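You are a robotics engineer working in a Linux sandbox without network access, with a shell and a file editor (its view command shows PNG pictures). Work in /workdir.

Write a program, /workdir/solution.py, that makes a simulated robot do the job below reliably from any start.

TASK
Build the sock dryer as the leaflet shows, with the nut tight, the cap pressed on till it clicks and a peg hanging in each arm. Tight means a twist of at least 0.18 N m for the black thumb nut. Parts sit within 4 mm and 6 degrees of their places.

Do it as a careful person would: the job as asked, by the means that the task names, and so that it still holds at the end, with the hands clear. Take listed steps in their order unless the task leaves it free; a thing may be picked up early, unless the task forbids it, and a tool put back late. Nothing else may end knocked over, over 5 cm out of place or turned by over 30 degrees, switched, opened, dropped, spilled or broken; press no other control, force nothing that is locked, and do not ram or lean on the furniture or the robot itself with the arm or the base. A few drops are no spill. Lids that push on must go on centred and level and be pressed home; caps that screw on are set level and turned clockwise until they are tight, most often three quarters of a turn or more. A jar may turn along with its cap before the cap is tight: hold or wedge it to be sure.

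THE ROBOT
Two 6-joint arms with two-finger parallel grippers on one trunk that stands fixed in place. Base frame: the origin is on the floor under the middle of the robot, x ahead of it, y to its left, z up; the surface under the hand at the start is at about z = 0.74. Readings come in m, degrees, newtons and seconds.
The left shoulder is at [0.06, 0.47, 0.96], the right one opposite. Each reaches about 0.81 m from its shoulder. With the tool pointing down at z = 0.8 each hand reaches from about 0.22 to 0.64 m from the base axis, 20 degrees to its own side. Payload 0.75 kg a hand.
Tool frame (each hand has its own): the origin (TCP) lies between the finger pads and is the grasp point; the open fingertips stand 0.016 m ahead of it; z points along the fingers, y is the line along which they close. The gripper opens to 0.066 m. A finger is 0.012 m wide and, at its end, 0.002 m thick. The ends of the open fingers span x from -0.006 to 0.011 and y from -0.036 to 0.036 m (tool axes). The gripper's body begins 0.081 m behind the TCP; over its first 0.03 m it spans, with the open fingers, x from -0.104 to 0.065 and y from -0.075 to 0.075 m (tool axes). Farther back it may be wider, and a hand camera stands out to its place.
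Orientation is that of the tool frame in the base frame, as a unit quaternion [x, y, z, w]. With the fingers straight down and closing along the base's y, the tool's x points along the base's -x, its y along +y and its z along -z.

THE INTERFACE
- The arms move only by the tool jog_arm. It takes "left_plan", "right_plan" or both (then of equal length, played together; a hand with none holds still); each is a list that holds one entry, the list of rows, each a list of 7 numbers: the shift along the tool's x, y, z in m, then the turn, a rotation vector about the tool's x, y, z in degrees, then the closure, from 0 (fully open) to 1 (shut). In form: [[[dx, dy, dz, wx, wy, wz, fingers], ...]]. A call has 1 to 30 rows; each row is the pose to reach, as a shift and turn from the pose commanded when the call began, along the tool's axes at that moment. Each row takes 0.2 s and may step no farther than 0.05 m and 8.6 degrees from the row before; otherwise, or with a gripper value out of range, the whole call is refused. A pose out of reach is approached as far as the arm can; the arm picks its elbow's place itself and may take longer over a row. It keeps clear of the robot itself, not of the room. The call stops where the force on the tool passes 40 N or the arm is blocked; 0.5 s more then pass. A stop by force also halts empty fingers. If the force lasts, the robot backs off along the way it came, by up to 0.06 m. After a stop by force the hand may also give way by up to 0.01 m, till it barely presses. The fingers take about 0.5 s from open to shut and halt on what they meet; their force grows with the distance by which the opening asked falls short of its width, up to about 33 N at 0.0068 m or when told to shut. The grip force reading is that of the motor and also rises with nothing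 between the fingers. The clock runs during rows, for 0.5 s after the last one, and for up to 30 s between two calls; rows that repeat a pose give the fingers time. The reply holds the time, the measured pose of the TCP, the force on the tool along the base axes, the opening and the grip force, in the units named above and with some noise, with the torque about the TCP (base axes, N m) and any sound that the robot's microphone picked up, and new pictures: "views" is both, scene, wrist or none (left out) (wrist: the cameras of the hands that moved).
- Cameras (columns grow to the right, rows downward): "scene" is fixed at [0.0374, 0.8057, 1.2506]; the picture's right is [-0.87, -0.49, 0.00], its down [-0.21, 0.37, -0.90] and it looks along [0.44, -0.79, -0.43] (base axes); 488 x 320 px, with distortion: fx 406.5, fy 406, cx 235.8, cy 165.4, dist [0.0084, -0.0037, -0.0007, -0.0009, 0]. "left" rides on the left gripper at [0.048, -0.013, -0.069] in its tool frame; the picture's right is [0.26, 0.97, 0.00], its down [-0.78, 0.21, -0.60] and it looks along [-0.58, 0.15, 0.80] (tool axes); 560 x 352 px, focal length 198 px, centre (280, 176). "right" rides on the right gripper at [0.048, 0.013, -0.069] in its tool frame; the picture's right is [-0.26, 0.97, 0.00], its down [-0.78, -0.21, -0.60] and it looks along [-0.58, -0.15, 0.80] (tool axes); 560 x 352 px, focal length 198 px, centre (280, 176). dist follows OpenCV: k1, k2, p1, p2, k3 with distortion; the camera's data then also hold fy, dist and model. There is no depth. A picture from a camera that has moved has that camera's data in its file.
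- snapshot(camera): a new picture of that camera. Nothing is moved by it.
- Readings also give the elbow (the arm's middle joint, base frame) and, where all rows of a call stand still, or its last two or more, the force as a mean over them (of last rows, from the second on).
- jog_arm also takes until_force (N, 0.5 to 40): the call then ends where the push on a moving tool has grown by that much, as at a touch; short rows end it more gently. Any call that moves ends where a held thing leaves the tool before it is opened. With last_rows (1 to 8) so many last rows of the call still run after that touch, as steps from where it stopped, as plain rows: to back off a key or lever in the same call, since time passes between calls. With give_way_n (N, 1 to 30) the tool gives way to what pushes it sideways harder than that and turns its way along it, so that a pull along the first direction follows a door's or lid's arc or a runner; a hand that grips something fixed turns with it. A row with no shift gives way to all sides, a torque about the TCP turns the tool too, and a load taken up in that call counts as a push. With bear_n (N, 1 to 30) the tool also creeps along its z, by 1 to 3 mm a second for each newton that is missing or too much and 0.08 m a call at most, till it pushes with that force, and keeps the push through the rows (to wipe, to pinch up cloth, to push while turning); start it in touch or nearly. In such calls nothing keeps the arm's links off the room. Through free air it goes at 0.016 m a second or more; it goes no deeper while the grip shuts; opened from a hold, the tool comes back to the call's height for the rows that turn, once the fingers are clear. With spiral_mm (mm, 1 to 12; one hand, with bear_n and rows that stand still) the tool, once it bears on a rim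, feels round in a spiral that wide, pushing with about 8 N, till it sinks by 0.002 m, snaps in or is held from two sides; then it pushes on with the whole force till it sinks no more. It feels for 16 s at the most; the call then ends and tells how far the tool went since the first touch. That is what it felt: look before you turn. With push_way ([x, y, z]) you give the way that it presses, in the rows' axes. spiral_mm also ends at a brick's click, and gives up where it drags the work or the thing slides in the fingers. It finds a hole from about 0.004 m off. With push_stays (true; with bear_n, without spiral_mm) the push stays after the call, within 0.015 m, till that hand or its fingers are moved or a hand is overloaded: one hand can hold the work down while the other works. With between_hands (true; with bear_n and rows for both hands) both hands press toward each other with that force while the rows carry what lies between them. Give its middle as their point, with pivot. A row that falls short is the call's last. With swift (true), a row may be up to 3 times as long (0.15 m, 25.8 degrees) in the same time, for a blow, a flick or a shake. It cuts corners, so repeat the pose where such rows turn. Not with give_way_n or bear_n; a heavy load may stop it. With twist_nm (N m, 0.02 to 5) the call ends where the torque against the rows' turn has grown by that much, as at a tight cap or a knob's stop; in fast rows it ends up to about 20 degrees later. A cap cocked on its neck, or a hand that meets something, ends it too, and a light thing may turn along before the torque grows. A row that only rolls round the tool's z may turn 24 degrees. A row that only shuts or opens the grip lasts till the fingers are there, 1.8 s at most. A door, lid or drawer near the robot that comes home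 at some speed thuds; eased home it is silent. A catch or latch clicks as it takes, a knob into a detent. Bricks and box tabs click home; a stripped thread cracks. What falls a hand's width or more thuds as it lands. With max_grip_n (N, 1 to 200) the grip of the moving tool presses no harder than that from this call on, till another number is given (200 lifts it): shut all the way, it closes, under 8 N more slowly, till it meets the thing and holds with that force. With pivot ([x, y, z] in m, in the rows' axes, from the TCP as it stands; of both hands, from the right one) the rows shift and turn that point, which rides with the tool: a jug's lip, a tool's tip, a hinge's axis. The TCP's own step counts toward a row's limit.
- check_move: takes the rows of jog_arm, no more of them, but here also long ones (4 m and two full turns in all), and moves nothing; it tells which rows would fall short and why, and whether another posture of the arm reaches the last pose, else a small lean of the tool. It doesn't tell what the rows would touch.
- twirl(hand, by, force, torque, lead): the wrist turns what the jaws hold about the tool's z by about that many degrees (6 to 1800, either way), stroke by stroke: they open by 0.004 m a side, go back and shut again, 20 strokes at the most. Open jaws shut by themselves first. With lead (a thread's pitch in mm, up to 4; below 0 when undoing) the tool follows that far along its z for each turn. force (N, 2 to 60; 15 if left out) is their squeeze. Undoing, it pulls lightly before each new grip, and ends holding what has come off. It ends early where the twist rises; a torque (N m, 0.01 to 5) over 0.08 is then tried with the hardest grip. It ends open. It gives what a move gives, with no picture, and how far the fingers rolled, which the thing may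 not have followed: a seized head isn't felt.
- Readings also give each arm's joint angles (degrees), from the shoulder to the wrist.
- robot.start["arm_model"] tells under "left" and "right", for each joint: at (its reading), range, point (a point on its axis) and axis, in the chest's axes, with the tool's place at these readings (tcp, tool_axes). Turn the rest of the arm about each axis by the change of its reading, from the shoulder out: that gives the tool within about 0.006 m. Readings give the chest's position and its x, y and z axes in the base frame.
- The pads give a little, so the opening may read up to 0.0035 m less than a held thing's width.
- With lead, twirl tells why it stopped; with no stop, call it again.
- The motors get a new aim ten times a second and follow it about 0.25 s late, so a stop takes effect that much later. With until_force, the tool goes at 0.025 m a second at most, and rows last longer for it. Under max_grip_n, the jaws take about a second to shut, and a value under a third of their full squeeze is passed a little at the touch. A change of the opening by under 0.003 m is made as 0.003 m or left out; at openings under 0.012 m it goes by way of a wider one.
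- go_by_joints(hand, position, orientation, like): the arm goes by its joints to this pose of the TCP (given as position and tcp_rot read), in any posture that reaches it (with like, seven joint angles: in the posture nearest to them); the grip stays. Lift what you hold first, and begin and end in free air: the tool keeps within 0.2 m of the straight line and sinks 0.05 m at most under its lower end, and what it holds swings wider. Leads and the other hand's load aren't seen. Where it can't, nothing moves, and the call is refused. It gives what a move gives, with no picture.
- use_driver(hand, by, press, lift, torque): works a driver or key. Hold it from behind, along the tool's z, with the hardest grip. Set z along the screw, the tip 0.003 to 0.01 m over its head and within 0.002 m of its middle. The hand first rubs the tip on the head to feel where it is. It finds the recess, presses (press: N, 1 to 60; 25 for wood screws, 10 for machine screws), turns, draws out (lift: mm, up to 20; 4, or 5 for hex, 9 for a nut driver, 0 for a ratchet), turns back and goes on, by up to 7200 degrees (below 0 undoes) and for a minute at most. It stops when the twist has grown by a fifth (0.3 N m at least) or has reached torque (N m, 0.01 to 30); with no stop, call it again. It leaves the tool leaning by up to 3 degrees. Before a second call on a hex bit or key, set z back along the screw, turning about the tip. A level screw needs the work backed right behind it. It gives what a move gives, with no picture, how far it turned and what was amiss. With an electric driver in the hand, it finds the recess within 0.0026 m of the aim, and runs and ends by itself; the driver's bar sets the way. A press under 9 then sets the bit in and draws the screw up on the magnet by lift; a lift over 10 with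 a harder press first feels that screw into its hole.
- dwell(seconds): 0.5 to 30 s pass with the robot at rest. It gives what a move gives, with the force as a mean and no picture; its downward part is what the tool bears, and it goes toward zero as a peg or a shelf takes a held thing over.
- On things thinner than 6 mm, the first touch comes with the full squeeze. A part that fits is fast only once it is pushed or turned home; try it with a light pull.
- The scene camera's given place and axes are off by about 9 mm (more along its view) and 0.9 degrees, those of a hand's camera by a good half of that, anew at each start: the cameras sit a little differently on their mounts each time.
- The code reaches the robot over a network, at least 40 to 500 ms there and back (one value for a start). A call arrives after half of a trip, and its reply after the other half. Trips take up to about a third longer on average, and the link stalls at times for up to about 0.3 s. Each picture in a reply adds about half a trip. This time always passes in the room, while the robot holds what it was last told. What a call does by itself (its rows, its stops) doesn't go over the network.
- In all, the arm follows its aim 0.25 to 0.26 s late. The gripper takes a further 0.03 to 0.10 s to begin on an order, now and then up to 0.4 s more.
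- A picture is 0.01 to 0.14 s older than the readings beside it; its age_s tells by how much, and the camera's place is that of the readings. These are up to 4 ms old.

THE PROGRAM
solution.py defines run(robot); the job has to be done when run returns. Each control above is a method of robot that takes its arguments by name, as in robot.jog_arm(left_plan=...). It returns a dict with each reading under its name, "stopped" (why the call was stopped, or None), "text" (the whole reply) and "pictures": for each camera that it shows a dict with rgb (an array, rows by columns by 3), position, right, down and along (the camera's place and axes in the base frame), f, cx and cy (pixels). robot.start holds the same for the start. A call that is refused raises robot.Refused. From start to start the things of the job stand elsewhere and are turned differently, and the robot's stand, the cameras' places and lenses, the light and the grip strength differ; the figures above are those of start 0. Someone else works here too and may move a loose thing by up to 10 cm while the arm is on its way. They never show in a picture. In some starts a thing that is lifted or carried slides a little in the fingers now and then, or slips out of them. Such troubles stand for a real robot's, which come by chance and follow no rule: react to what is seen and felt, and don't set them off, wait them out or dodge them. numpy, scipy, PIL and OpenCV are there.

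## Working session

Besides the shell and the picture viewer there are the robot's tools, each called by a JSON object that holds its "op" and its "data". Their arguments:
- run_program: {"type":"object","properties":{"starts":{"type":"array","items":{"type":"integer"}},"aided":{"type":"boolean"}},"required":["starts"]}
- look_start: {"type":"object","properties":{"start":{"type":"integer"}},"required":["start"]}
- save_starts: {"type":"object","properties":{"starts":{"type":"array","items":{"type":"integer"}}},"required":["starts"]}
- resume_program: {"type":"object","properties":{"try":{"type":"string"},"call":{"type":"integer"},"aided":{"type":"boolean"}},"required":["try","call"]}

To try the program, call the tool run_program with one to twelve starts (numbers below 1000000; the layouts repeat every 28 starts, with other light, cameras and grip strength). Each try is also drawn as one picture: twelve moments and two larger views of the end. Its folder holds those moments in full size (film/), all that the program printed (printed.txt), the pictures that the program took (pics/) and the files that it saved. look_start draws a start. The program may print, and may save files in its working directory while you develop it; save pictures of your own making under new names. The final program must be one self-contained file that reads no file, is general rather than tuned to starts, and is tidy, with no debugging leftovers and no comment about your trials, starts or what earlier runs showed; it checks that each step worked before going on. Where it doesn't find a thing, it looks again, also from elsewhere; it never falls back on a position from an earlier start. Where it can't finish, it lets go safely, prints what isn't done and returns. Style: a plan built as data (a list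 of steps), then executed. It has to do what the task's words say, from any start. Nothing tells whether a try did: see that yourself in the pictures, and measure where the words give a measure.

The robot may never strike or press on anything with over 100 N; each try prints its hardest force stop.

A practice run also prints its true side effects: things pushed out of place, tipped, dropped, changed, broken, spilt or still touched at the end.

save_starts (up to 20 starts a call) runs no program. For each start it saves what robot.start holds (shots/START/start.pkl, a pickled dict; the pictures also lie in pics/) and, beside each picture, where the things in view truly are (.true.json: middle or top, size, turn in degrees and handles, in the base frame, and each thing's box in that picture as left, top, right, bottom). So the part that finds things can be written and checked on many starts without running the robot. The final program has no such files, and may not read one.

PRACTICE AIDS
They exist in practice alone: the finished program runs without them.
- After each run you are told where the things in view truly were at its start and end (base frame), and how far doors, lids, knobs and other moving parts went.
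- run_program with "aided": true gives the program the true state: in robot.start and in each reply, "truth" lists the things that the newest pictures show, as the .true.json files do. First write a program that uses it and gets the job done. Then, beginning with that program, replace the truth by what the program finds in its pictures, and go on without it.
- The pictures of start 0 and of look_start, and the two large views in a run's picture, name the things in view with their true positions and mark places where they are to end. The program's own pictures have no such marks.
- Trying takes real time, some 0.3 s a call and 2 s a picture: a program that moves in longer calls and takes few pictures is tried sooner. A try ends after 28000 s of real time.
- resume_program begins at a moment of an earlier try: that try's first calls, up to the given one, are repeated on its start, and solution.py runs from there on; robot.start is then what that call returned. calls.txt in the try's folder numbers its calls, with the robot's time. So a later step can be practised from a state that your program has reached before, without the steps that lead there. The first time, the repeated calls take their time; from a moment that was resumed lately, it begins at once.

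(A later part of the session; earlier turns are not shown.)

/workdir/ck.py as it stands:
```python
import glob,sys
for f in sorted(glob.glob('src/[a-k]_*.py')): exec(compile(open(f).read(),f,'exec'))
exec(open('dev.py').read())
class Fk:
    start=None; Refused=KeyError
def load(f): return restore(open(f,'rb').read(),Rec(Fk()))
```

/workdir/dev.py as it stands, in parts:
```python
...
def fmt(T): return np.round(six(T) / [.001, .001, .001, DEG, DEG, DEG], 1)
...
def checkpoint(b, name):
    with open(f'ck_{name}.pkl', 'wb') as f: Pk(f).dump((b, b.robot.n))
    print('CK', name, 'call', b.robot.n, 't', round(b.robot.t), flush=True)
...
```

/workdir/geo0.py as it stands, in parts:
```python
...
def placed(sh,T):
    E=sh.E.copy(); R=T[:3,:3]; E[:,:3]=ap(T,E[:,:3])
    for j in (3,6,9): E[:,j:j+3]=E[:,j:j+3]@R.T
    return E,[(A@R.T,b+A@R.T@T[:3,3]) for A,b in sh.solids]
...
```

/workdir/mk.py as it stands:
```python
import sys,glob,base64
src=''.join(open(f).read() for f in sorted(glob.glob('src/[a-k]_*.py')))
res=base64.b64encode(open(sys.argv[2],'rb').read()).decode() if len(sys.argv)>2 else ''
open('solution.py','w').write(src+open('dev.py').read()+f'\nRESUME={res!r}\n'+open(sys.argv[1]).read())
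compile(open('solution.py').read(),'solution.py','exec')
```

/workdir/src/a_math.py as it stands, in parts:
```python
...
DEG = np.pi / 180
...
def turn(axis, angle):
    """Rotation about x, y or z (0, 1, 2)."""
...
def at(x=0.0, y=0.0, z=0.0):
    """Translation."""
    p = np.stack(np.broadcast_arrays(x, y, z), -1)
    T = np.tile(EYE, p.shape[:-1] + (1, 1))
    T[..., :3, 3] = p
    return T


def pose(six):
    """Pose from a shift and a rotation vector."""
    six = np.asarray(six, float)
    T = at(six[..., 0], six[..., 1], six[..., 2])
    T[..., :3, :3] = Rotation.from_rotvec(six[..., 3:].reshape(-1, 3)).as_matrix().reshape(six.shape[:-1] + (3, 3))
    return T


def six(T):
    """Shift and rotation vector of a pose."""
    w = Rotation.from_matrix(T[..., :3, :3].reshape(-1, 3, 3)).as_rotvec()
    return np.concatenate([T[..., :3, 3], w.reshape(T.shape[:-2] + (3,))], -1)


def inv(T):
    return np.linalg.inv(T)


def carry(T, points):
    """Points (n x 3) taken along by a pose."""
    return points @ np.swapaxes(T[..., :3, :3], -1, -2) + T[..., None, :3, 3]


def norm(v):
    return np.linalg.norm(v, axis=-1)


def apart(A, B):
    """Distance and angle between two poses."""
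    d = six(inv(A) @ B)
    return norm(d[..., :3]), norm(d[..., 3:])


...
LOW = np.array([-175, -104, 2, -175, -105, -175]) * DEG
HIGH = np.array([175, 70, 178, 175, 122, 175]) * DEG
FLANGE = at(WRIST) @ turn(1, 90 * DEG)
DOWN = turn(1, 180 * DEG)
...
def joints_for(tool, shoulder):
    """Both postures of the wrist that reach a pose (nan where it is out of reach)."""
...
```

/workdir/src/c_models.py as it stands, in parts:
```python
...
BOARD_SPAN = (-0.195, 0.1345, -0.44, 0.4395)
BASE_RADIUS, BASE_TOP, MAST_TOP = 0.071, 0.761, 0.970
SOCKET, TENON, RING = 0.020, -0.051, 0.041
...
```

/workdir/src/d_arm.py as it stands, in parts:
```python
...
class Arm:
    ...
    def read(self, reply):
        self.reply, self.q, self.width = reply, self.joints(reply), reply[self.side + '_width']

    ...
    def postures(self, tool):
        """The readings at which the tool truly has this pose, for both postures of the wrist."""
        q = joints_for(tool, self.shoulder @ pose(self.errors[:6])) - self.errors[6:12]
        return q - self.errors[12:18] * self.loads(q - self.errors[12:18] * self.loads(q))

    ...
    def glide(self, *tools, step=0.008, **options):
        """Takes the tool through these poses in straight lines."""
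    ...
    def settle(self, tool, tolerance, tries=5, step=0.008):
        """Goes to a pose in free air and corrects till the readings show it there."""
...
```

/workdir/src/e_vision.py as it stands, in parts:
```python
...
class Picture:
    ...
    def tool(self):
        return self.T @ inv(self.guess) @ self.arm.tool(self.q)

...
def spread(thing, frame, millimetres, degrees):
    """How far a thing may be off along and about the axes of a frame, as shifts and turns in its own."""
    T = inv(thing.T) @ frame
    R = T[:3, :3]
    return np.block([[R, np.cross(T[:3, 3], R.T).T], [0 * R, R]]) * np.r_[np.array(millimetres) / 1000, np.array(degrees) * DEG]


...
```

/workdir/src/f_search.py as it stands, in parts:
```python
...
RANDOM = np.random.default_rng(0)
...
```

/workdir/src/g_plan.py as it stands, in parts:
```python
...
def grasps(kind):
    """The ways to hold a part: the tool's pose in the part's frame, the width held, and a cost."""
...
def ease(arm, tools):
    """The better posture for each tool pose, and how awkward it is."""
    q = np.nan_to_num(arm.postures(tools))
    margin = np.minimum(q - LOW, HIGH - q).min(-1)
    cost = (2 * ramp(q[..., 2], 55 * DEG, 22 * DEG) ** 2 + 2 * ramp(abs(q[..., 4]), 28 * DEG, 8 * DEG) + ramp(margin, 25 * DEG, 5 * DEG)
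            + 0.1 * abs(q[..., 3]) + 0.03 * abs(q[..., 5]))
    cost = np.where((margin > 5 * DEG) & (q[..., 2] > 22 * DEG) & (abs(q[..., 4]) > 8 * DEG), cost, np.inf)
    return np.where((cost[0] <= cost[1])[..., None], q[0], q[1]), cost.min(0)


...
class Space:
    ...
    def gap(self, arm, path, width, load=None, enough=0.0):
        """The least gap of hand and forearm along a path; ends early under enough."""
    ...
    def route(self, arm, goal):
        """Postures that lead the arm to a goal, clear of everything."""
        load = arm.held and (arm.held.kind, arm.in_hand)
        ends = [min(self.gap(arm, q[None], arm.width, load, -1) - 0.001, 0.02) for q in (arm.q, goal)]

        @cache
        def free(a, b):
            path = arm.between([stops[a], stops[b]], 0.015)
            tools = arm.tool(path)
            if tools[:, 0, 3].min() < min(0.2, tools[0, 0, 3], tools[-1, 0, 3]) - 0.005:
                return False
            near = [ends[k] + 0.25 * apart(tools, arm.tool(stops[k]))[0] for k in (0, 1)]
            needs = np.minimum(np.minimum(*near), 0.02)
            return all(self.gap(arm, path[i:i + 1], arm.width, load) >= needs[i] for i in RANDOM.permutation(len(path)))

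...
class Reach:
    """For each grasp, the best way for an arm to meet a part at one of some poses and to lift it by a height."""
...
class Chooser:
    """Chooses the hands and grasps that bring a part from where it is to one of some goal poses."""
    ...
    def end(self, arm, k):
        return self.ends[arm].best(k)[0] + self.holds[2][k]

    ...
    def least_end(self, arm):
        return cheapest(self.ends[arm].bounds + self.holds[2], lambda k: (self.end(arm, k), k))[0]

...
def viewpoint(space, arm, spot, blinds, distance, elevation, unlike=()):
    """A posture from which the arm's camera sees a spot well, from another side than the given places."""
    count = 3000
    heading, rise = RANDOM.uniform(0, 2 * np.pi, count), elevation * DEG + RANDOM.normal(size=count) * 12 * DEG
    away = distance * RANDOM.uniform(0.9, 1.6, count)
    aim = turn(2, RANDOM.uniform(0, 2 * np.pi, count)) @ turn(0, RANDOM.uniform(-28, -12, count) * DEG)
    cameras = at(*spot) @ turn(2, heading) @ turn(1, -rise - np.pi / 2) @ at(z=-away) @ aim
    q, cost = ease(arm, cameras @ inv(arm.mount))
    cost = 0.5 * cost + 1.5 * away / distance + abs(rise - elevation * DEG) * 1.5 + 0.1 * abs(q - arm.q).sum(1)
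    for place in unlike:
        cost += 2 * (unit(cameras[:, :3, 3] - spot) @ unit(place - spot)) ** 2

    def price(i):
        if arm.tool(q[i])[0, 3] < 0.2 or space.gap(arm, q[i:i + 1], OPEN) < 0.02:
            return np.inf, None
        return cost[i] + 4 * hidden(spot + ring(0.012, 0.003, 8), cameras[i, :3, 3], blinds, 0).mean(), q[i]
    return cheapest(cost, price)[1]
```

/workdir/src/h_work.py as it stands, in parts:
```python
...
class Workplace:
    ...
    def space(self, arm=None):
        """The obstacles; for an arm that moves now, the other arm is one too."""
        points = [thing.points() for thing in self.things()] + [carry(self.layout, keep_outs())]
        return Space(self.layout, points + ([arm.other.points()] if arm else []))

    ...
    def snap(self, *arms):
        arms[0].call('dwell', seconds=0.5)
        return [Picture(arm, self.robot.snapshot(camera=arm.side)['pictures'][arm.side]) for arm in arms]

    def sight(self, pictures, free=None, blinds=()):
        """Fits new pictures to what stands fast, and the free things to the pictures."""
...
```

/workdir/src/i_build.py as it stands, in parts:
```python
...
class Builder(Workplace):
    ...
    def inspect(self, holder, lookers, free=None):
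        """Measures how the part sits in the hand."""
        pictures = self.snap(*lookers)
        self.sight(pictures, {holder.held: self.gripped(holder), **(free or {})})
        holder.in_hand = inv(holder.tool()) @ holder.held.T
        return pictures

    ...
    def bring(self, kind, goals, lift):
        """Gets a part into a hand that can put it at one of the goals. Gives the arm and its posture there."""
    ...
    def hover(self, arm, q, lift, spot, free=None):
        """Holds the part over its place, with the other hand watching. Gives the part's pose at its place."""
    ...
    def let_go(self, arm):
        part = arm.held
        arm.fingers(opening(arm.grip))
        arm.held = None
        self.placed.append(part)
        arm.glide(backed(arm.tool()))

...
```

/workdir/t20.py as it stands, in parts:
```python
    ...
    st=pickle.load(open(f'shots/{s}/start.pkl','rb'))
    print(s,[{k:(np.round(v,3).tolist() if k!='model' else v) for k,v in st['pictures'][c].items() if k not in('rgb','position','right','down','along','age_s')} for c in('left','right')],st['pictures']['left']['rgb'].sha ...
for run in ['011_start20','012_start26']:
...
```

```bash
cd /workdir; python3 - <<'E'
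s=open('src/g_plan.py').read()
s=s.replace("ends = [min(self.gap(arm, q[None], arm.width, load, -1) - 0.001, 0.02) for q in (arm.q, goal)]","ends = [min(self.gap(arm, q[None], arm.width, load, -1) - 0.002, 0.02) for q in (arm.q, goal)]")
s=s.replace("near = [ends[k] + 0.25 * apart(tools, arm.tool(stops[k]))[0] for k in (0, 1)]","near = [ends[k] + 0.25 * np.maximum(apart(tools, arm.tool(stops[k]))[0] - 0.03, 0) for k in (0, 1)]")
open('src/g_plan.py','w').write(s)
s=open('src/c_models.py').read()
s=s.replace("0.071, 0.761, 0.970","0.071, 0.761, 0.971")
open('src/c_models.py','w').write(s)
E
cat > s2.py <<'E'
def off(arm, goal): return fmt(inv(goal) @ arm.tool() @ arm.in_hand)
def script(b):
    hub = [t for t in b.placed if t.kind == 'hub'][0]
    for a in (30, 330, 90, 270, 150, 210)[len(b.placed) - 4:]:
        frame = hub.T @ turn(2, np.round(six(inv(hub.T) @ b.layout @ turn(2, a * DEG))[5] / (60 * DEG)) * 60 * DEG)
        goal = frame @ at(SOCKET - TENON, 0, 0.0117 - 0.0031)
        arm, q = b.bring('arm', goal[None], 0.024)
        spot = carry(frame, np.array([[SOCKET, 0, 0.016]]))[0]
        b.hover(arm, q, 0.024, spot)
        checkpoint(b, f'hover{a}')
        for k in range(6):
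            arm.settle(at(z=0.021) @ goal @ inv(arm.in_hand), 0.0008)
            print('  hover', off(arm, goal))
            arm.glide(at(z=0.011) @ goal @ inv(arm.in_hand), step=0.003)
            print('  down', off(arm, goal), arm.reply[arm.side + '_contact_force'], arm.width)
            if off(arm, goal)[2] < 15: break
            b.inspect(arm, [arm, arm.other])
        arm.glide(at(z=-0.002) @ goal @ inv(arm.in_hand), step=0.003)
        b.inspect(arm, [arm, arm.other])
        print('     seen', off(arm, goal))
        if off(arm, goal)[2] > 4: return
        part = arm.held
        b.let_go(arm)
        b.sight(b.snap(arm, arm.other), {part: spread(part, goal, (1, 1, 3), (3, 3, 3))})
        print('  placed', fmt(inv(goal) @ part.T))
        checkpoint(b, f'arm{a}')
E
python3 mk.py s2.py runs/015_start0/ck_arm30.pkl
```

```text
(no output)
```

{"op": "resume_program", "data": {"try": "015_start0", "call": 308}}

```text
start 0: the program ran to its end; ended at 685 s after 89 calls; force stops 0; side effects: sd arm3 is still touched; picture: runs/016_start0/film.png
truly, at the start (base frame, m): peg dish middle [0.388, 0.349, 0.77], turned -117.0 degrees; mast sleeve middle [0.296, 0.277, 0.77], turned 25.0 degrees; mast sleeve middle [0.618, 0.274, 0.77], turned -71.0 degrees; dryer hub middle [0.339, -0.248, 0.761], turned 121.0 degrees; dryer arm middle [0.529, 0.358, 0.754], turned -111.0 degrees; hanging peg middle [0.561, -0.255, 0.789], turned -90.0 degrees; dryer arm middle [0.534, 0.279, 0.768], turned 0.0 degrees; hanging peg middle [0.561, -0.302, 0.789], turned -90.0 degrees; dryer arm middle [0.399, 0.18, 0.757], turned -171.0 degrees; hanging peg middle [0.561, -0.349, 0.789], turned -90.0 degrees; dryer arm middle [0.534, 0.187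, 0.768], turned 0.0 degrees; hanging peg middle [0.561, -0.396, 0.789], turned -90.0 degrees; dryer arm middle [0.651, 0.099, 0.748], turned -77.0 degrees; hanging peg middle [0.561, -0.443, 0.789], turned -90.0 degrees; dryer arm middle [0.534, 0.095, 0.768], turned 0.0 degrees; hanging peg middle [0.561, -0.49, 0.789], turned -90.0 degrees
truly, at the end (base frame, m): peg dish middle [0.486, -0.08, 0.79], turned -60.0 degrees; mast sleeve middle [0.486, -0.08, 0.832], turned -105.0 degrees; mast sleeve middle [0.486, -0.08, 0.874], turned -162.0 degrees; dryer hub middle [0.486, -0.08, 0.907], turned -90.0 degrees; dryer arm middle [0.529, 0.358, 0.754], turned -111.0 degrees; dryer arm middle [0.547, -0.116, 0.913], turned -30.0 degrees; hanging peg middle [0.561, -0.302, 0.789], turned -90.0 degrees; dryer arm middle [0.547, -0.045, 0.913], turned 30.0 degrees; hanging peg middle [0.561, -0.349, 0.789], turned -90.0 degrees; dryer arm middle [0.487, -0.008, 0.94], turned 88.0 degrees; hanging peg middle [0.561, -0.396, 0.789], turned -90.0 degrees; dryer arm middle [0.651, 0.099, 0.748], turned -77.0 degrees; hanging peg middle [0.561, -0.443, 0.789], turned -90.0 degrees; dryer arm middle [0.534, 0.095, 0.768], turned 0.0 degrees; hanging peg middle [0.561, -0.49, 0.789], turned -90.0 degrees; clamp disc middle [0.517, -0.297, 0.753], turned -176.0 degrees
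   plan 3.6s cost 4.4 left passes 1 w 0.0092 part [0.529 0.279 0.768] pad [-0.04 -0.    0.01] z [ 0.26  0.   -0.97] q [-25.  31. 101.   8.  35. -34.]
   sight 313 arm 0.91/159 [-0.4 -0.1  0.1  0.5 -0.2  0.2] l 0.3
   sight 320 arm 0.88/42 [-2.1  1.2  1.   0.1  0.8  1.6] l 0.5
   sight 326 arm 0.88/180 [ 0.1 -3.  -3.2 -0.1  2.4 -3.6] r 0.6 l 0.8
   sight 336 arm 0.88/104 [ 0.5 -3.4 -0.8  0.5 -1.1  3.7] r 0.6
   sight 341 arm 0.79/124 [ 0.7  2.1  0.6  0.5  0.3 -1.5] r 1.0 l 0.6
   sight 345 arm 0.85/125 [ 0.6  2.8  0.6 -0.1  0.2 -1. ] r 1.7 l 0.7
CK hover330 call 346 t 597
  hover [-0.2  0.2 21.8  0.3  0.1  0. ]
  down [-0.4 -0.3 16.5  0.8  0.9  0.1] [-2.6, -0.4, 3.8] 0.0129
   sight 353 arm 0.84/134 [-1.  -0.6 -0.   0.2  0.6 -0.3] r 0.4 l 0.8
  hover [-0.3  0.3 20.5 -0.2  0.1  0.1]
  down [ 1.  -0.3 13.6  0.3  0.1 -0.1] [-1.0, -0.1, 0.8] 0.0129
   sight 360 arm 0.88/137 [-0.8  0.1 -0.  -0.2  0.1 -0.3] r 1.2 l 0.8
     seen [-0.2 -0.1  0.1  0.3  0.1 -0.4]
   sight 365 arm 0.67/198 [ 0.4 -1.6 -3.8 -2.2  4.2 -1.7] r 1.1 l 1.0
  placed [ 0.1 -1.7 -3.7 -1.9  4.4 -2.1]
CK arm330 call 365 t 616
   plan 2.5s cost 4.6 left passes 1 w 0.0092 part [0.529 0.187 0.768] pad [-0.04 -0.    0.01] z [ 0.26 -0.   -0.97] q [-35.  38.  88.   9.  43. -43.]
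   sight 371 arm 0.90/162 [-0.4 -0.3  0.3  0.6 -0.1  0.2] l 0.3
   sight 378 arm 0.91/44 [-1.8  0.5  0.6 -0.4  1.1  0.9] l 0.2
   sight 385 arm 0.86/181 [ 1.2 -0.8 -0.  -0.3 -0.7 -1.3] r 1.0 l 0.7
   sight 396 arm 0.89/112 [ 0.3 -0.3  0.3  1.3 -0.5  2.1] r 1.0
Traceback (most recent call last):
  File "solution.py", line 1444, in script
    b.hover(arm, q, 0.024, spot)
    ~~~~~~~^^^^^^^^^^^^^^^^^^^^^
  File "solution.py", line 1346, in hover
    self.travel(arm.other, viewpoint(space, arm.other, spot, self.things() + arm.hand(), 0.11, 20, [arm.camera(arm.q)[:3, 3]]))
    ~~~~~~~~~~~^^^^^^^^^^^^^^^^^^^^^^^^^^^^^^^^^^^^^^^^^^^^^^^^^^^^^^^^^^^^^^^^^^^^^^^^^^^^^^^^^^^^^^^^^^^^^^^^^^^^^^^^^^^^^^^^
  File "solution.py", line 1178, in travel
    raise Setback(f'the {arm.side} arm has no place to go')
<run_path>.Setback: the left arm has no place to go
```

```bash
cd /workdir; cat > sh.py <<'E'
import sys,cv2,numpy as np,glob
run=glob.glob(f'runs/{sys.argv[1]}*')[0] if not sys.argv[1].startswith('runs') else sys.argv[1]
sc=0.7
ims=[]
for n in sys.argv[2:]:
    if n.startswith('s='): sc=float(n[2:]); continue
    im=cv2.imread(f'{run}/o{int(n):04d}.jpg')
    for k in range(im.shape[1]//1120):
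        t=cv2.resize(im[:,k*1120:(k+1)*1120],None,fx=sc,fy=sc,interpolation=cv2.INTER_AREA); cv2.putText(t,n,(5,20),0,.7,(0,255,255),2); ims.append(t)
ims+=[0*ims[0]]*(len(ims)%2)
cv2.imwrite('v/a.png',np.vstack([np.hstack(ims[i:i+2]) for i in range(0,len(ims),2)]))
E
python3 sh.py 016 320 336 326 341
```

```text
(no output)
```

View /workdir/v/a.png

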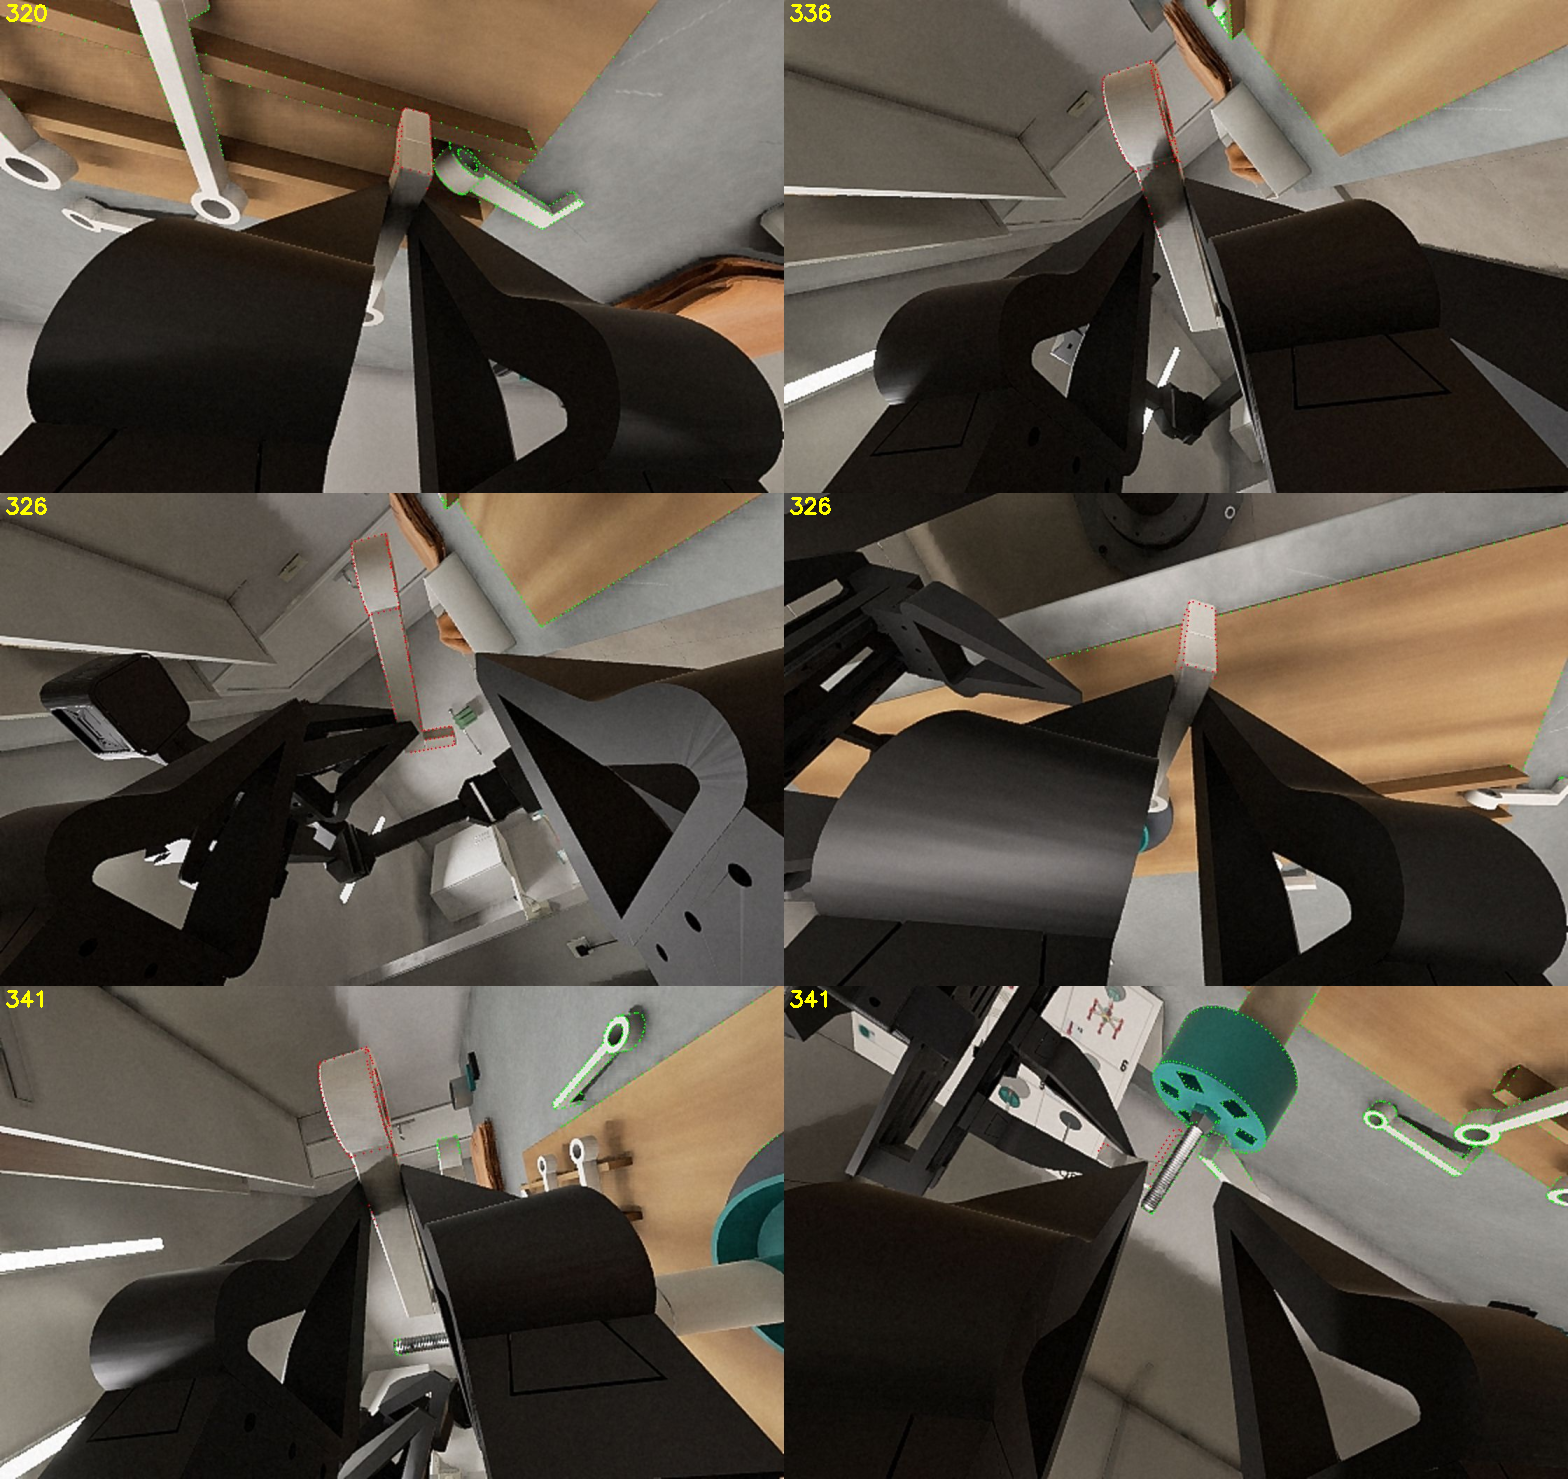

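```bash
cd /workdir; python3 - <<'E'
s=open('src/g_plan.py').read()
s=s.replace("away = distance * RANDOM.uniform(0.9, 1.6, count)","away = distance * RANDOM.uniform(0.9, 2.2, count)")
s=s.replace("@ turn(0, RANDOM.uniform(-28, -12, count) * DEG)","@ turn(1, RANDOM.uniform(-25, 25, count) * DEG) @ turn(0, RANDOM.uniform(-29, -22, count) * DEG)")
s=s.replace("count = 3000\n    heading","count = 6000\n    heading")
open('src/g_plan.py','w').write(s)
E
python3 mk.py s2.py runs/016_start0/ck_arm330.pkl
```

```text
(no output)
```

{"op": "resume_program", "data": {"try": "016_start0", "call": 365}}

```text
start 0: the program ran to its end; ended at 913 s after 179 calls; force stops 0; side effects: none; picture: runs/017_start0/film.png
truly, at the start (base frame, m): peg dish middle [0.388, 0.349, 0.77], turned -117.0 degrees; mast sleeve middle [0.296, 0.277, 0.77], turned 25.0 degrees; mast sleeve middle [0.618, 0.274, 0.77], turned -71.0 degrees; dryer hub middle [0.339, -0.248, 0.761], turned 121.0 degrees; dryer arm middle [0.529, 0.358, 0.754], turned -111.0 degrees; hanging peg middle [0.561, -0.255, 0.789], turned -90.0 degrees; dryer arm middle [0.534, 0.279, 0.768], turned 0.0 degrees; hanging peg middle [0.561, -0.302, 0.789], turned -90.0 degrees; dryer arm middle [0.399, 0.18, 0.757], turned -171.0 degrees; hanging peg middle [0.561, -0.349, 0.789], turned -90.0 degrees; dryer arm middle [0.534, 0.187, 0.768], turned 0.0 degrees; hanging peg middle [0.561, -0.396, 0.789], turned -90.0 degrees; dryer arm middle [0.651, 0.099, 0.748], turned -77.0 degrees; hanging peg middle [0.561, -0.443, 0.789], turned -90.0 degrees; dryer arm middle [0.534, 0.095, 0.768], turned 0.0 degrees; hanging peg middle [0.561, -0.49, 0.789], turned -90.0 degrees
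truly, at the end (base frame, m): peg dish middle [0.486, -0.08, 0.79], turned -60.0 degrees; mast sleeve middle [0.486, -0.08, 0.832], turned -105.0 degrees; mast sleeve middle [0.486, -0.08, 0.874], turned -162.0 degrees; dryer hub middle [0.486, -0.08, 0.907], turned -90.0 degrees; dryer arm middle [0.425, -0.045, 0.915], turned 150.0 degrees; hanging peg middle [0.561, -0.255, 0.789], turned -90.0 degrees; dryer arm middle [0.547, -0.115, 0.914], turned -30.0 degrees; hanging peg middle [0.561, -0.302, 0.789], turned -90.0 degrees; dryer arm middle [0.547, -0.045, 0.914], turned 30.0 degrees; hanging peg middle [0.561, -0.349, 0.789], turned -90.0 degrees; dryer arm middle [0.486, -0.01, 0.914], turned 90.0 degrees; hanging peg middle [0.561, -0.396, 0.789], turned -90.0 degrees; dryer arm middle [0.651, 0.099, 0.748], turned -77.0 degrees; hanging peg middle [0.561, -0.443, 0.789], turned -90.0 degrees; dryer arm middle [0.486, -0.151, 0.915], turned -90.0 degrees; hanging peg middle [0.561, -0.49, 0.789], turned -90.0 degrees
71] q [-51.  44.  90.  66.  37.  73.]
   sight 429 arm 0.94/147 [-0.3 -0.1  0.  -0.5 -0.8 -0.2] l 1.4
   sight 436 arm 0.87/89 [ 1.1  0.5 -2.2  0.1  1.2  0.1] l 1.2
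   sight 442 arm 0.81/176 [-2.9 -1.3  1.9 -0.2 -0.4 -0.4] r 1.0 l 1.6
   sight 453 arm 1.00/51 [-3.1 -3.   0.9 -4.3  0.7  0.1] r 0.6
   sight 458 arm 0.63/123 [ 1.7  5.3 -1.3 -4.8  0.1 -0.2] r 2.7 l 1.3
   sight 464 arm 0.80/108 [ 1.5  2.6 -0.2  4.8  0.4 -1.4] r 3.4 l 1.4
CK hover270 call 467 t 798
  hover [ 0.1  0.3 20.7 -0.2  0.1 -0. ]
  down [-0.6 -0.  15.   0.5  0.8  0. ] [-2.2, -3.4, 3.0] 0.0129
   sight 474 arm 0.91/141 [ 0.9 -0.2  0.9  3.1 -0.5 -1.4] r 3.7 l 1.1
  hover [ 0.   0.2 20.8  0.1  0.1 -0.1]
  down [ 1.2  0.6 16.5  0.5  1.1 -0.2] [-1.6, -2.1, 5.2] 0.0129
   sight 480 arm 0.95/156 [-0.9 -1.2  0.7 -0.1  0.   0.2] r 3.3 l 0.9
  hover [ 0.3  0.4 20.8 -0.2 -0.3 -0.1]
  down [ 0.6  0.2 12.8  0.1 -0.2 -0.2] [-0.8, -0.5, 1.2] 0.0129
   sight 486 arm 0.98/138 [-0.3 -0.1  0.3 -0.1 -0.1  0.9] r 1.5 l 1.0
     seen [-0.4  0.4  1.   0.1 -0.1  0.6]
   sight 491 arm 0.59/259 [ 0.7 -0.9 -1.7  1.3  1.6 -1.2] r 0.7 l 1.2
  placed [ 0.3 -0.4 -0.7  1.4  1.5 -0.6]
CK arm270 call 491 t 820
   plan 1.5s cost 6.0 left passes 1 w 0.0129 part [0.523 0.357 0.754] pad [-0.025  0.     0.01 ] z [-0.02 -0.18 -0.98] q [ -5.  44.  82. -17.  55. 112.]
   sight 496 arm 0.90/131 [-0.  -2.2 -0.   0.6 -0.2  1.7] l 0.5
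   sight 504 arm 0.88/49 [ 0.6 -2.9  0.7 -1.2 -1.2 -4.1] l 0.3
   sight 510 arm 0.73/184 [-0.2  3.  -0.9  3.7  0.1  1.8] r 1.0 l 1.3
   sight 519 arm 0.95/144 [ 1.6  2.6  0.1 -2.9  0.2  0.5] r 0.6
   sight 524 arm 0.94/202 [-0.5 -0.7 -0.3  0.2  0.3 -0.1] r 0.8 l 0.3
   sight 528 arm 0.96/190 [ 0.5 -0.   0.1  0.1 -0.1  0.2] r 0.9 l 0.4
CK hover150 call 529 t 897
  hover [ 0.6 -0.2 20.7  0.1  0.   0.2]
  down [-0.1  0.3 12.9 -0.1 -0.3 -0.3] [-1.3, -1.1, 0.9] 0.0129
   sight 539 arm 0.85/188 [-1.1  0.4  0.6  2.6 -0.4 -0.2] r 1.3 l 2.3
     seen [-0.3  0.1  0.6  2.4 -0.2 -0.2]
   sight 544 arm 0.71/206 [ 0.5 -0.6 -1.4  3.5  1.7 -1.5] r 1.6 l 2.5
  placed [ 0.2 -0.4 -0.8  5.8  1.5 -1.6]
CK arm150 call 544 t 912
Traceback (most recent call last):
  File "solution.py", line 1430, in run
    script(b)
    ~~~~~~^^^
  File "solution.py", line 1442, in script
    arm, q = b.bring('arm', goal[None], 0.024)
             ~~~~~~~^^^^^^^^^^^^^^^^^^^^^^^^^^
  File "solution.py", line 1329, in bring
    raise Setback(f'no grasp brings the {kind} to its place')
<run_path>.Setback: no grasp brings the arm to its place
```

```bash
cd /workdir; export OMP_NUM_THREADS=1 OPENBLAS_NUM_THREADS=1; cat > t24.py <<'E'
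exec(open('ck.py').read())
b=load('runs/017_start0/ck_arm150.pkl'); l,r=b.arms
hub=b.placed[3]; a=210
frame = hub.T @ turn(2, np.round(six(inv(hub.T) @ b.layout @ turn(2, a * DEG))[5] / (60 * DEG)) * 60 * DEG)
goal = frame @ at(SOCKET - TENON, 0, 0.0117 - 0.0031)
ch=Chooser(b.space(),b.arms,'arm',goal[None],.024); print([ch.least_end(a) for a in b.arms])
part=[t for t in b.loose if t.kind=='arm'][0]; print(fmt(inv(b.layout)@part.T))
for arm in b.arms:
    R=Reach(b.space(),arm,ch.holds,part.T[None],.05)
    print(arm.side,np.isfinite(R.bounds).sum(), [(k,round(float(R.best(k)[0]),1)) for k in range(len(R.bounds)) if R.best(k)[0]<np.inf])
    print('ends',[(k,round(float(ch.end(arm,k)),1)) for k in range(len(R.bounds)) if ch.end(arm,k)<np.inf])
print(l.tool(joints_for(DOWN,l.shoulder)[0]*0)[:3,3], l.shoulder@pose(l.errors[:6]), r.shoulder@pose(r.errors[:6]))
E
python3 t24.py
```

```text
[np.float64(0.9198439053094045), np.float64(0.35380967964340965)]
[165.3 178.7 747.1   6.9   8.  -76.7]
left 0 []
ends [(155, 1.2), (169, 2.2), (170, 1.4), (172, 0.9), (186, 1.8), (187, 1.7), (188, 3.9), (189, 1.2), (191, 3.6), (270, 3.0), (271, 2.8), (272, 2.7), (273, 2.8)]
right 0 []
ends [(7, 3.5), (8, 2.3), (9, 2.1), (10, 1.8), (11, 1.3), (12, 2.4), (13, 1.6), (14, 4.2), (15, 4.7), (47, 1.7), (48, 1.5), (49, 1.4), (50, 0.9), (51, 0.5), (52, 1.1), (53, 0.4), (54, 1.2), (55, 0.6), (86, 1.8), (87, 1.7), (88, 1.1), (89, 0.7), (90, 1.3), (91, 0.6), (92, 1.3), (93, 0.5), (122, 1.2), (123, 0.9), (124, 1.4), (125, 0.8), (126, 1.5), (127, 0.7), (152, 0.7), (153, 0.7), (155, 0.6), (167, 0.9), (168, 0.9), (169, 1.5), (170, 0.8), (172, 1.0), (184, 1.1), (185, 1.2), (186, 1.1), (187, 1.0), (188, 3.9), (189, 1.2), (191, 4.5), (201, 0.7), (202, 0.7), (204, 0.6), (216, 0.8), (217, 0.9), (218, 3.4), (219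, 0.8), (221, 0.8), (233, 1.0), (234, 1.1), (235, 1.0), (236, 1.0), (238, 1.0), (240, 1.7), (250, 2.0), (251, 2.1), (252, 2.1), (253, 2.1), (254, 2.1), (255, 2.2), (256, 2.2), (257, 2.2), (258, 2.1), (259, 2.2), (260, 2.2), (261, 2.2), (262, 2.6), (263, 2.9), (264, 2.1), (265, 2.1), (266, 2.1), (267, 2.1), (268, 2.1), (269, 2.1), (270, 2.2), (271, 2.1), (272, 2.2), (273, 2.2), (274, 2.0), (275, 2.6), (276, 2.0), (277, 2.1), (278, 2.9), (279, 3.0), (280, 2.8), (281, 2.7), (282, 2.1), (283, 2.3)]
[nan nan nan] [[ 1.     0.022  0.006  0.053]
 [-0.022  1.    -0.002  0.467]
 [-0.006  0.002  1.     0.961]
 [ 0.     0.     0.     1.   ]] [[ 1.    -0.004 -0.006  0.048]
 [ 0.004  1.     0.002 -0.47 ]
 [ 0.006 -0.002  1.     0.963]
 [ 0.     0.     0.     1.   ]]
```

```bash
cd /workdir; export OMP_NUM_THREADS=1 OPENBLAS_NUM_THREADS=1; cat tab.py; cat > t25.py <<'E'
import pickle,numpy as np,json,glob
out=[]
for s in range(28):
    T={}
    for f in glob.glob(f'shots/{s}/pics/*.true.json'):
        d=json.load(open(f)); d=d if isinstance(d,list) else d.get('things',d)
        for t in d: T[(t['name'],*t['centre'])]=t
    for t in T.values():
        c=np.array(t['centre']); v=[c[:2]-[.06,w*.47] for w in (1,-1)]; i=np.argmin([np.linalg.norm(u) for u in v]); r=np.linalg.norm(v[i]); h=np.degrees(np.arctan2(v[i][1],v[i][0]))
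        out.append((round(r,3),s,t['name'],t['centre'],'yaw',t['yaw'],'tilt',t['tilt'],'rel',round((t['yaw']-h+180)%360-180)))
for o in sorted(out)[::-1][:45]: print(*o)
print(sorted(out)[:5])
E
python3 t25.py
```

```text
import json,pickle,sys,numpy as np
for s in range(30):
    T={}
    for c in ['scene','left','right']:
        for t in json.load(open(f'shots/{s}/pics/000_{c}.true.json'))['things']:
            T[(t['name'],tuple(t['centre']))]=t
    d=pickle.load(open(f'shots/{s}/start.pkl','rb'))
    print('==',s,'cam',d['pictures']['scene']['position'],'f',d['pictures']['scene']['f'],d['pictures']['left']['f'],d['pictures']['left']['rgb'].shape,'chest',d['chest position'],np.round(d['arm_model']['left']['point'][1],3))
    by={}
    for (n,c),t in T.items(): by.setdefault(n,[]).append(t)
    for n,l in by.items():
        if n=='hanging peg': print('  peg',len(l),l[0]['centre'],l[-1]['centre'],l[0]['yaw']); continue
        print('  ',n.split()[-1],' '.join(f"({t['centre'][0]:.3f},{t['centre'][1]:.3f},{t['centre'][2]:.3f} y{t['yaw']:.0f} t{t['tilt']})" for t in l))
0.721 4 mast sleeve [0.675, 0.093, 0.761] yaw -171.0 tilt 0 rel -139
0.72 17 dryer arm [0.697, 0.135, 0.748] yaw 82.0 tilt 10 rel 110
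0.719 11 dryer arm [0.639, 0.044, 0.748] yaw -82.0 tilt 10 rel -46
0.711 18 mast sleeve [0.667, 0.099, 0.761] yaw 34.0 tilt 0 rel 65
0.707 1 dryer arm [0.656, 0.09, 0.748] yaw -82.0 tilt 10 rel -49
0.699 6 dryer arm [0.653, 0.1, 0.752] yaw 146.0 tilt 5 rel 178
0.698 0 dryer arm [0.651, 0.099, 0.748] yaw -77.0 tilt 10 rel -45
0.697 14 dryer arm [0.643, 0.088, 0.748] yaw -85.0 tilt 10 rel -52
0.694 20 mast sleeve [0.662, 0.125, 0.752] yaw 81.0 tilt 90 rel 111
0.694 8 dryer arm [0.64, 0.089, 0.748] yaw -90.0 tilt 10 rel -57
0.692 22 mast sleeve [0.702, 0.212, 0.761] yaw -70.0 tilt 0 rel -48
0.691 26 dryer arm [0.737, 0.331, 0.749] yaw 93.0 tilt 90 rel 105
0.679 26 hanging peg [0.661, -0.155, 0.789] yaw -90.0 tilt 0 rel -118
0.675 23 dryer arm [0.584, 0.045, 0.768] yaw 0.0 tilt 0 rel 39
0.674 19 dryer arm [0.656, 0.156, 0.749] yaw 123.0 tilt 90 rel 151
0.673 15 dryer arm [0.657, 0.159, 0.748] yaw -116.0 tilt 10 rel -88
0.671 2 mast sleeve [0.657, 0.164, 0.752] yaw -98.0 tilt 90 rel -71
0.668 10 mast sleeve [0.691, 0.25, 0.761] yaw -9.0 tilt 0 rel 10
0.664 13 dryer arm [0.695, 0.276, 0.749] yaw 96.0 tilt 90 rel 113
0.663 22 dryer arm [0.713, 0.357, 0.756] yaw -72.0 tilt 180 rel -62
0.661 9 dryer arm [0.652, 0.177, 0.748] yaw 106.0 tilt 10 rel 132
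0.661 3 mast sleeve [0.71, 0.349, 0.752] yaw -100.0 tilt 90 rel -89
0.66 4 dryer arm [0.659, 0.194, 0.748] yaw 109.0 tilt 10 rel 134
0.658 26 hanging peg [0.661, -0.202, 0.789] yaw -90.0 tilt 0 rel -114
0.647 27 dryer arm [0.661, 0.231, 0.749] yaw -83.0 tilt 90 rel -61
0.647 23 dryer arm [0.584, 0.091, 0.768] yaw 0.0 tilt 0 rel 36
0.642 21 dryer arm [0.66, 0.242, 0.748] yaw -74.0 tilt 10 rel -53
0.64 26 hanging peg [0.661, -0.249, 0.789] yaw -90.0 tilt 0 rel -110
0.64 5 dryer arm [0.645, 0.21, 0.748] yaw -101.0 tilt 10 rel -77
0.638 12 dryer arm [0.658, 0.247, 0.748] yaw 77.0 tilt 10 rel 97
0.637 20 dryer arm [0.534, 0.045, 0.768] yaw 0.0 tilt 0 rel 42
0.635 22 hanging peg [0.611, -0.155, 0.789] yaw -90.0 tilt 0 rel -120
0.635 10 hanging peg [0.611, -0.155, 0.789] yaw -90.0 tilt 0 rel -120
0.626 26 hanging peg [0.661, -0.296, 0.789] yaw -90.0 tilt 0 rel -106
0.626 26 dryer hub [0.595, -0.144, 0.761] yaw 43.0 tilt 0 rel 12
0.622 18 dryer arm [0.643, 0.254, 0.748] yaw 94.0 tilt 10 rel 114
0.621 23 dryer arm [0.584, 0.137, 0.768] yaw 0.0 tilt 0 rel 32
0.619 17 dryer arm [0.584, 0.141, 0.768] yaw 0.0 tilt 0 rel 32
0.617 3 dryer arm [0.584, 0.145, 0.768] yaw 0.0 tilt 0 rel 32
0.614 26 hanging peg [0.661, -0.343, 0.789] yaw -90.0 tilt 0 rel -102
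0.613 22 hanging peg [0.611, -0.202, 0.789] yaw -90.0 tilt 0 rel -116
0.613 13 hanging peg [0.611, -0.202, 0.789] yaw -90.0 tilt 0 rel -116
0.613 10 hanging peg [0.611, -0.202, 0.789] yaw -90.0 tilt 0 rel -116
0.611 3 hanging peg [0.611, -0.205, 0.789] yaw -90.0 tilt 0 rel -116
0.608 14 dryer arm [0.546, 0.104, 0.768] yaw 154.0 tilt 0 rel -169
[(np.float64(0.209), 24, 'mast sleeve', [0.267, 0.496, 0.761], 'yaw', 20.0, 'tilt', 0, 'rel', 13), (np.float64(0.237), 7, 'mast sleeve', [0.297, 0.474, 0.761], 'yaw', 63.0, 'tilt', 0, 'rel', 62), (np.float64(0.274), 2, 'peg dish', [0.303, 0.344, 0.77], 'yaw', -128.0, 'tilt', 0, 'rel', -101), (np.float64(0.279), 27, 'peg dish', [0.325, 0.382, 0.77], 'yaw', -91.0, 'tilt', 0, 'rel', -73), (np.float64(0.292), 18, 'clamp disc', [0.34, -0.386, 0.753], 'yaw', -152.0, 'tilt', 0, 'rel', -169)]
```

```bash
cd /workdir; export OMP_NUM_THREADS=1 OPENBLAS_NUM_THREADS=1; cat > t24.py <<'E'
exec(open('ck.py').read())
b=load('runs/017_start0/ck_arm150.pkl'); l,r=b.arms
part=[t for t in b.loose if t.kind=='arm'][0]
H=grasps('arm'); T=part.T@H[0]
W=(inv(l.shoulder)@T@inv(FLANGE))[:,:3,3]; d=norm(W)
for k in np.argsort(d)[:25]: print(k,round(d[k],3),H[1][k],T[k,:3,2],l.postures(T[k])[0]/DEG)
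E
python3 t24.py
```

```text
166 0.499 0.0129 [ 0.847 -0.519 -0.115] [ -28.205   65.521   78.972 -181.335   48.087   97.057]
165 0.508 0.0129 [ 0.956 -0.284 -0.078] [-34.722  67.539  76.004 150.941  51.746 114.718]
164 0.512 0.0129 [ 0.956 -0.284 -0.078] [-35.833  68.202  74.718 149.359  51.477 -64.164]
182 0.513 0.0129 [ 0.847 -0.519 -0.115] [ -29.912   67.764   74.082 -183.604   45.414   98.379]
181 0.514 0.0129 [ 0.847 -0.519 -0.115] [-31.079  67.962  73.953 174.764  45.49  -80.601]
183 0.522 0.0129 [ 0.681 -0.718 -0.143] [ -23.712   68.484   70.463 -152.834   44.687   76.555]
180 0.524 0.0129 [ 0.956 -0.284 -0.078] [-36.215  70.085  70.36  147.94   49.39  117.589]
199 0.528 0.0129 [ 0.847 -0.519 -0.115] [-31.524  70.261  68.668 174.038  42.513  99.933]
179 0.528 0.0129 [ 0.956 -0.284 -0.078] [-37.282  70.84   68.873 146.297  49.081 -61.145]
198 0.528 0.0129 [ 0.847 -0.519 -0.115] [-32.659  70.501  68.427 172.366  42.549 -78.956]
200 0.535 0.0129 [ 0.681 -0.718 -0.143] [ -25.448   70.928   65.328 -153.725   41.773   76.028]
163 0.536 0.0129 [ 0.999 -0.03  -0.037] [-40.321  72.504  65.767 126.591  57.675 131.347]
197 0.539 0.0129 [ 0.956 -0.284 -0.078] [-37.619  72.968  64.045 144.628  46.87  120.969]
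162 0.542 0.0129 [ 0.999 -0.03  -0.037] [-41.173  73.798  63.002 125.002  57.178 -46.869]
196 0.544 0.0129 [ 0.956 -0.284 -0.078] [-38.643  73.844  62.297 142.88   46.511 -57.566]
178 0.552 0.0129 [ 0.999 -0.03  -0.037] [-41.571  75.815  58.53  123.322  55.88  135.657]
177 0.559 0.0129 [ 0.999 -0.03  -0.037] [-42.381  77.356  55.265 121.572  55.331 -42.235]
25 0.563 0.0092 [ 0.208 -0.884 -0.419] [-13.621  70.226  51.451 -84.704  54.326 -65.849]
24 0.564 0.0092 [ 0.208 -0.884 -0.419] [-14.002  69.332  51.369 -84.166  54.164 112.897]
26 0.568 0.0092 [ 0.224 -0.96  -0.17 ] [ -12.381   75.824   48.903 -101.395   62.626  125.952]
195 0.569 0.0129 [ 0.999 -0.03  -0.037] [-42.744  79.817  49.914 119.525  53.918 140.881]
23 0.569 0.0092 [ 0.178 -0.748 -0.64 ] [-16.139  67.028  48.038 -62.01   51.176 -86.016]
27 0.57 0.0092 [ 0.224 -0.96  -0.17 ] [ -12.221   77.407   47.647 -101.464   62.8    -53.701]
22 0.572 0.0092 [ 0.178 -0.748 -0.64 ] [-16.691  66.955  46.581 -60.982  51.571  91.982]
65 0.573 0.0092 [ 0.208 -0.884 -0.419] [-15.376  73.318  45.484 -83.307  53.323 -69.688]
```

```bash
cd /workdir; export OMP_NUM_THREADS=1 OPENBLAS_NUM_THREADS=1; python3 - <<'E'
import pickle
st=pickle.load(open('shots/0/start.pkl','rb'))
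for s in ('left','right'): print(st['arm_model'][s]['range'], st['arm_model'][s]['at'])
s=open('src/g_plan.py').read()
s=s.replace("margin = np.minimum(q - LOW, HIGH - q).min(-1)","margin = (np.minimum(q - LOW, HIGH - q) * [1, 4, 1, 1, 1, 1]).min(-1)")
open('src/g_plan.py','w').write(s)
E
python3 mk.py s2.py runs/017_start0/ck_arm150.pkl
```

```text
[[-175.0, 175.0], [-104.0, 70.0], [0.0, 0.0], [2.0, 178.0], [-175.0, 175.0], [-105.0, 126.0], [-175.0, 175.0]] [29.15, -1.61, 0.0, 90.58, -0.01, 91.83, 28.95]
[[-175.0, 175.0], [-104.0, 70.0], [0.0, 0.0], [2.0, 178.0], [-175.0, 175.0], [-105.0, 126.0], [-175.0, 175.0]] [53.29, 23.11, 0.0, 74.86, 0.11, 82.96, 52.93]
```

{"op": "resume_program", "data": {"try": "017_start0", "call": 544}}

```text
start 0: the program ran to its end; ended at 914 s after 1 calls; force stops 0; side effects: none; picture: runs/018_start0/film.png
truly, at the start (base frame, m): peg dish middle [0.388, 0.349, 0.77], turned -117.0 degrees; mast sleeve middle [0.296, 0.277, 0.77], turned 25.0 degrees; mast sleeve middle [0.618, 0.274, 0.77], turned -71.0 degrees; dryer hub middle [0.339, -0.248, 0.761], turned 121.0 degrees; dryer arm middle [0.529, 0.358, 0.754], turned -111.0 degrees; hanging peg middle [0.561, -0.255, 0.789], turned -90.0 degrees; dryer arm middle [0.534, 0.279, 0.768], turned 0.0 degrees; hanging peg middle [0.561, -0.302, 0.789], turned -90.0 degrees; dryer arm middle [0.399, 0.18, 0.757], turned -171.0 degrees; hanging peg middle [0.561, -0.349, 0.789], turned -90.0 degrees; dryer arm middle [0.534, 0.187, 0.768], turned 0.0 degrees; hanging peg middle [0.561, -0.396, 0.789], turned -90.0 degrees; dryer arm middle [0.651, 0.099, 0.748], turned -77.0 degrees; hanging peg middle [0.561, -0.443, 0.789], turned -90.0 degrees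; dryer arm middle [0.534, 0.095, 0.768], turned 0.0 degrees; hanging peg middle [0.561, -0.49, 0.789], turned -90.0 degrees
truly, at the end (base frame, m): peg dish middle [0.505, -0.079, 0.79], turned -55.0 degrees; mast sleeve middle [0.505, -0.079, 0.832], turned -100.0 degrees; mast sleeve middle [0.505, -0.078, 0.874], turned -155.0 degrees; dryer hub middle [0.504, -0.079, 0.907], turned -84.0 degrees; dryer arm middle [0.433, 0.101, 0.765], turned -114.0 degrees; dryer arm middle [0.569, -0.107, 0.914], turned -24.0 degrees; dryer arm middle [0.562, -0.037, 0.913], turned 36.0 degrees; dryer arm middle [0.497, -0.009, 0.914], turned 96.0 degrees; dryer arm middle [0.651, 0.099, 0.748], turned -77.0 degrees; hanging peg middle [0.585, -0.439, 0.789], turned -89.0 degrees; dryer arm middle [0.507, -0.162, 0.758], turned 20.0 degrees; hanging peg middle [0.586, -0.486, 0.789], turned -89.0 degrees; clamp disc middle [0.537, -0.294, 0.753], turned -175.0 degrees; black thumb nut middle [0.435, -0.315, 0.757], turned 4.0 degrees; mast cap middle [0.531, -0.216, 0.759], turned -2.0 degrees; dryer stand middle [0.504, -0.079, 0.86], turned -85.0 degrees
   plan 0.2s cost 5.6 left passes 1 w 0.0092 part [0.645 0.099 0.747] pad [-0.04 -0.    0.01] z [ 0.18 -0.75 -0.64] q [-17.  67.  47. -61.  52.  92.]
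   NOTE 545 right hand out of reach, approached as far as the arm can row 4 (row 4: joint 2, 5 at its end (1 is at the shoulder); short by 0.02 m and 5.0 degrees)
Traceback (most recent call last):
  File "solution.py", line 1331, in bring
    self.park(arm.other)
    ~~~~~~~~~^^^^^^^^^^^
  File "solution.py", line 1189, in park
    self.travel(arm, home)
    ~~~~~~~~~~~^^^^^^^^^^^
  File "solution.py", line 1180, in travel
    raise Setback(f'the {arm.side} arm was stopped on its way')
<run_path>.Setback: the right arm was stopped on its way
```

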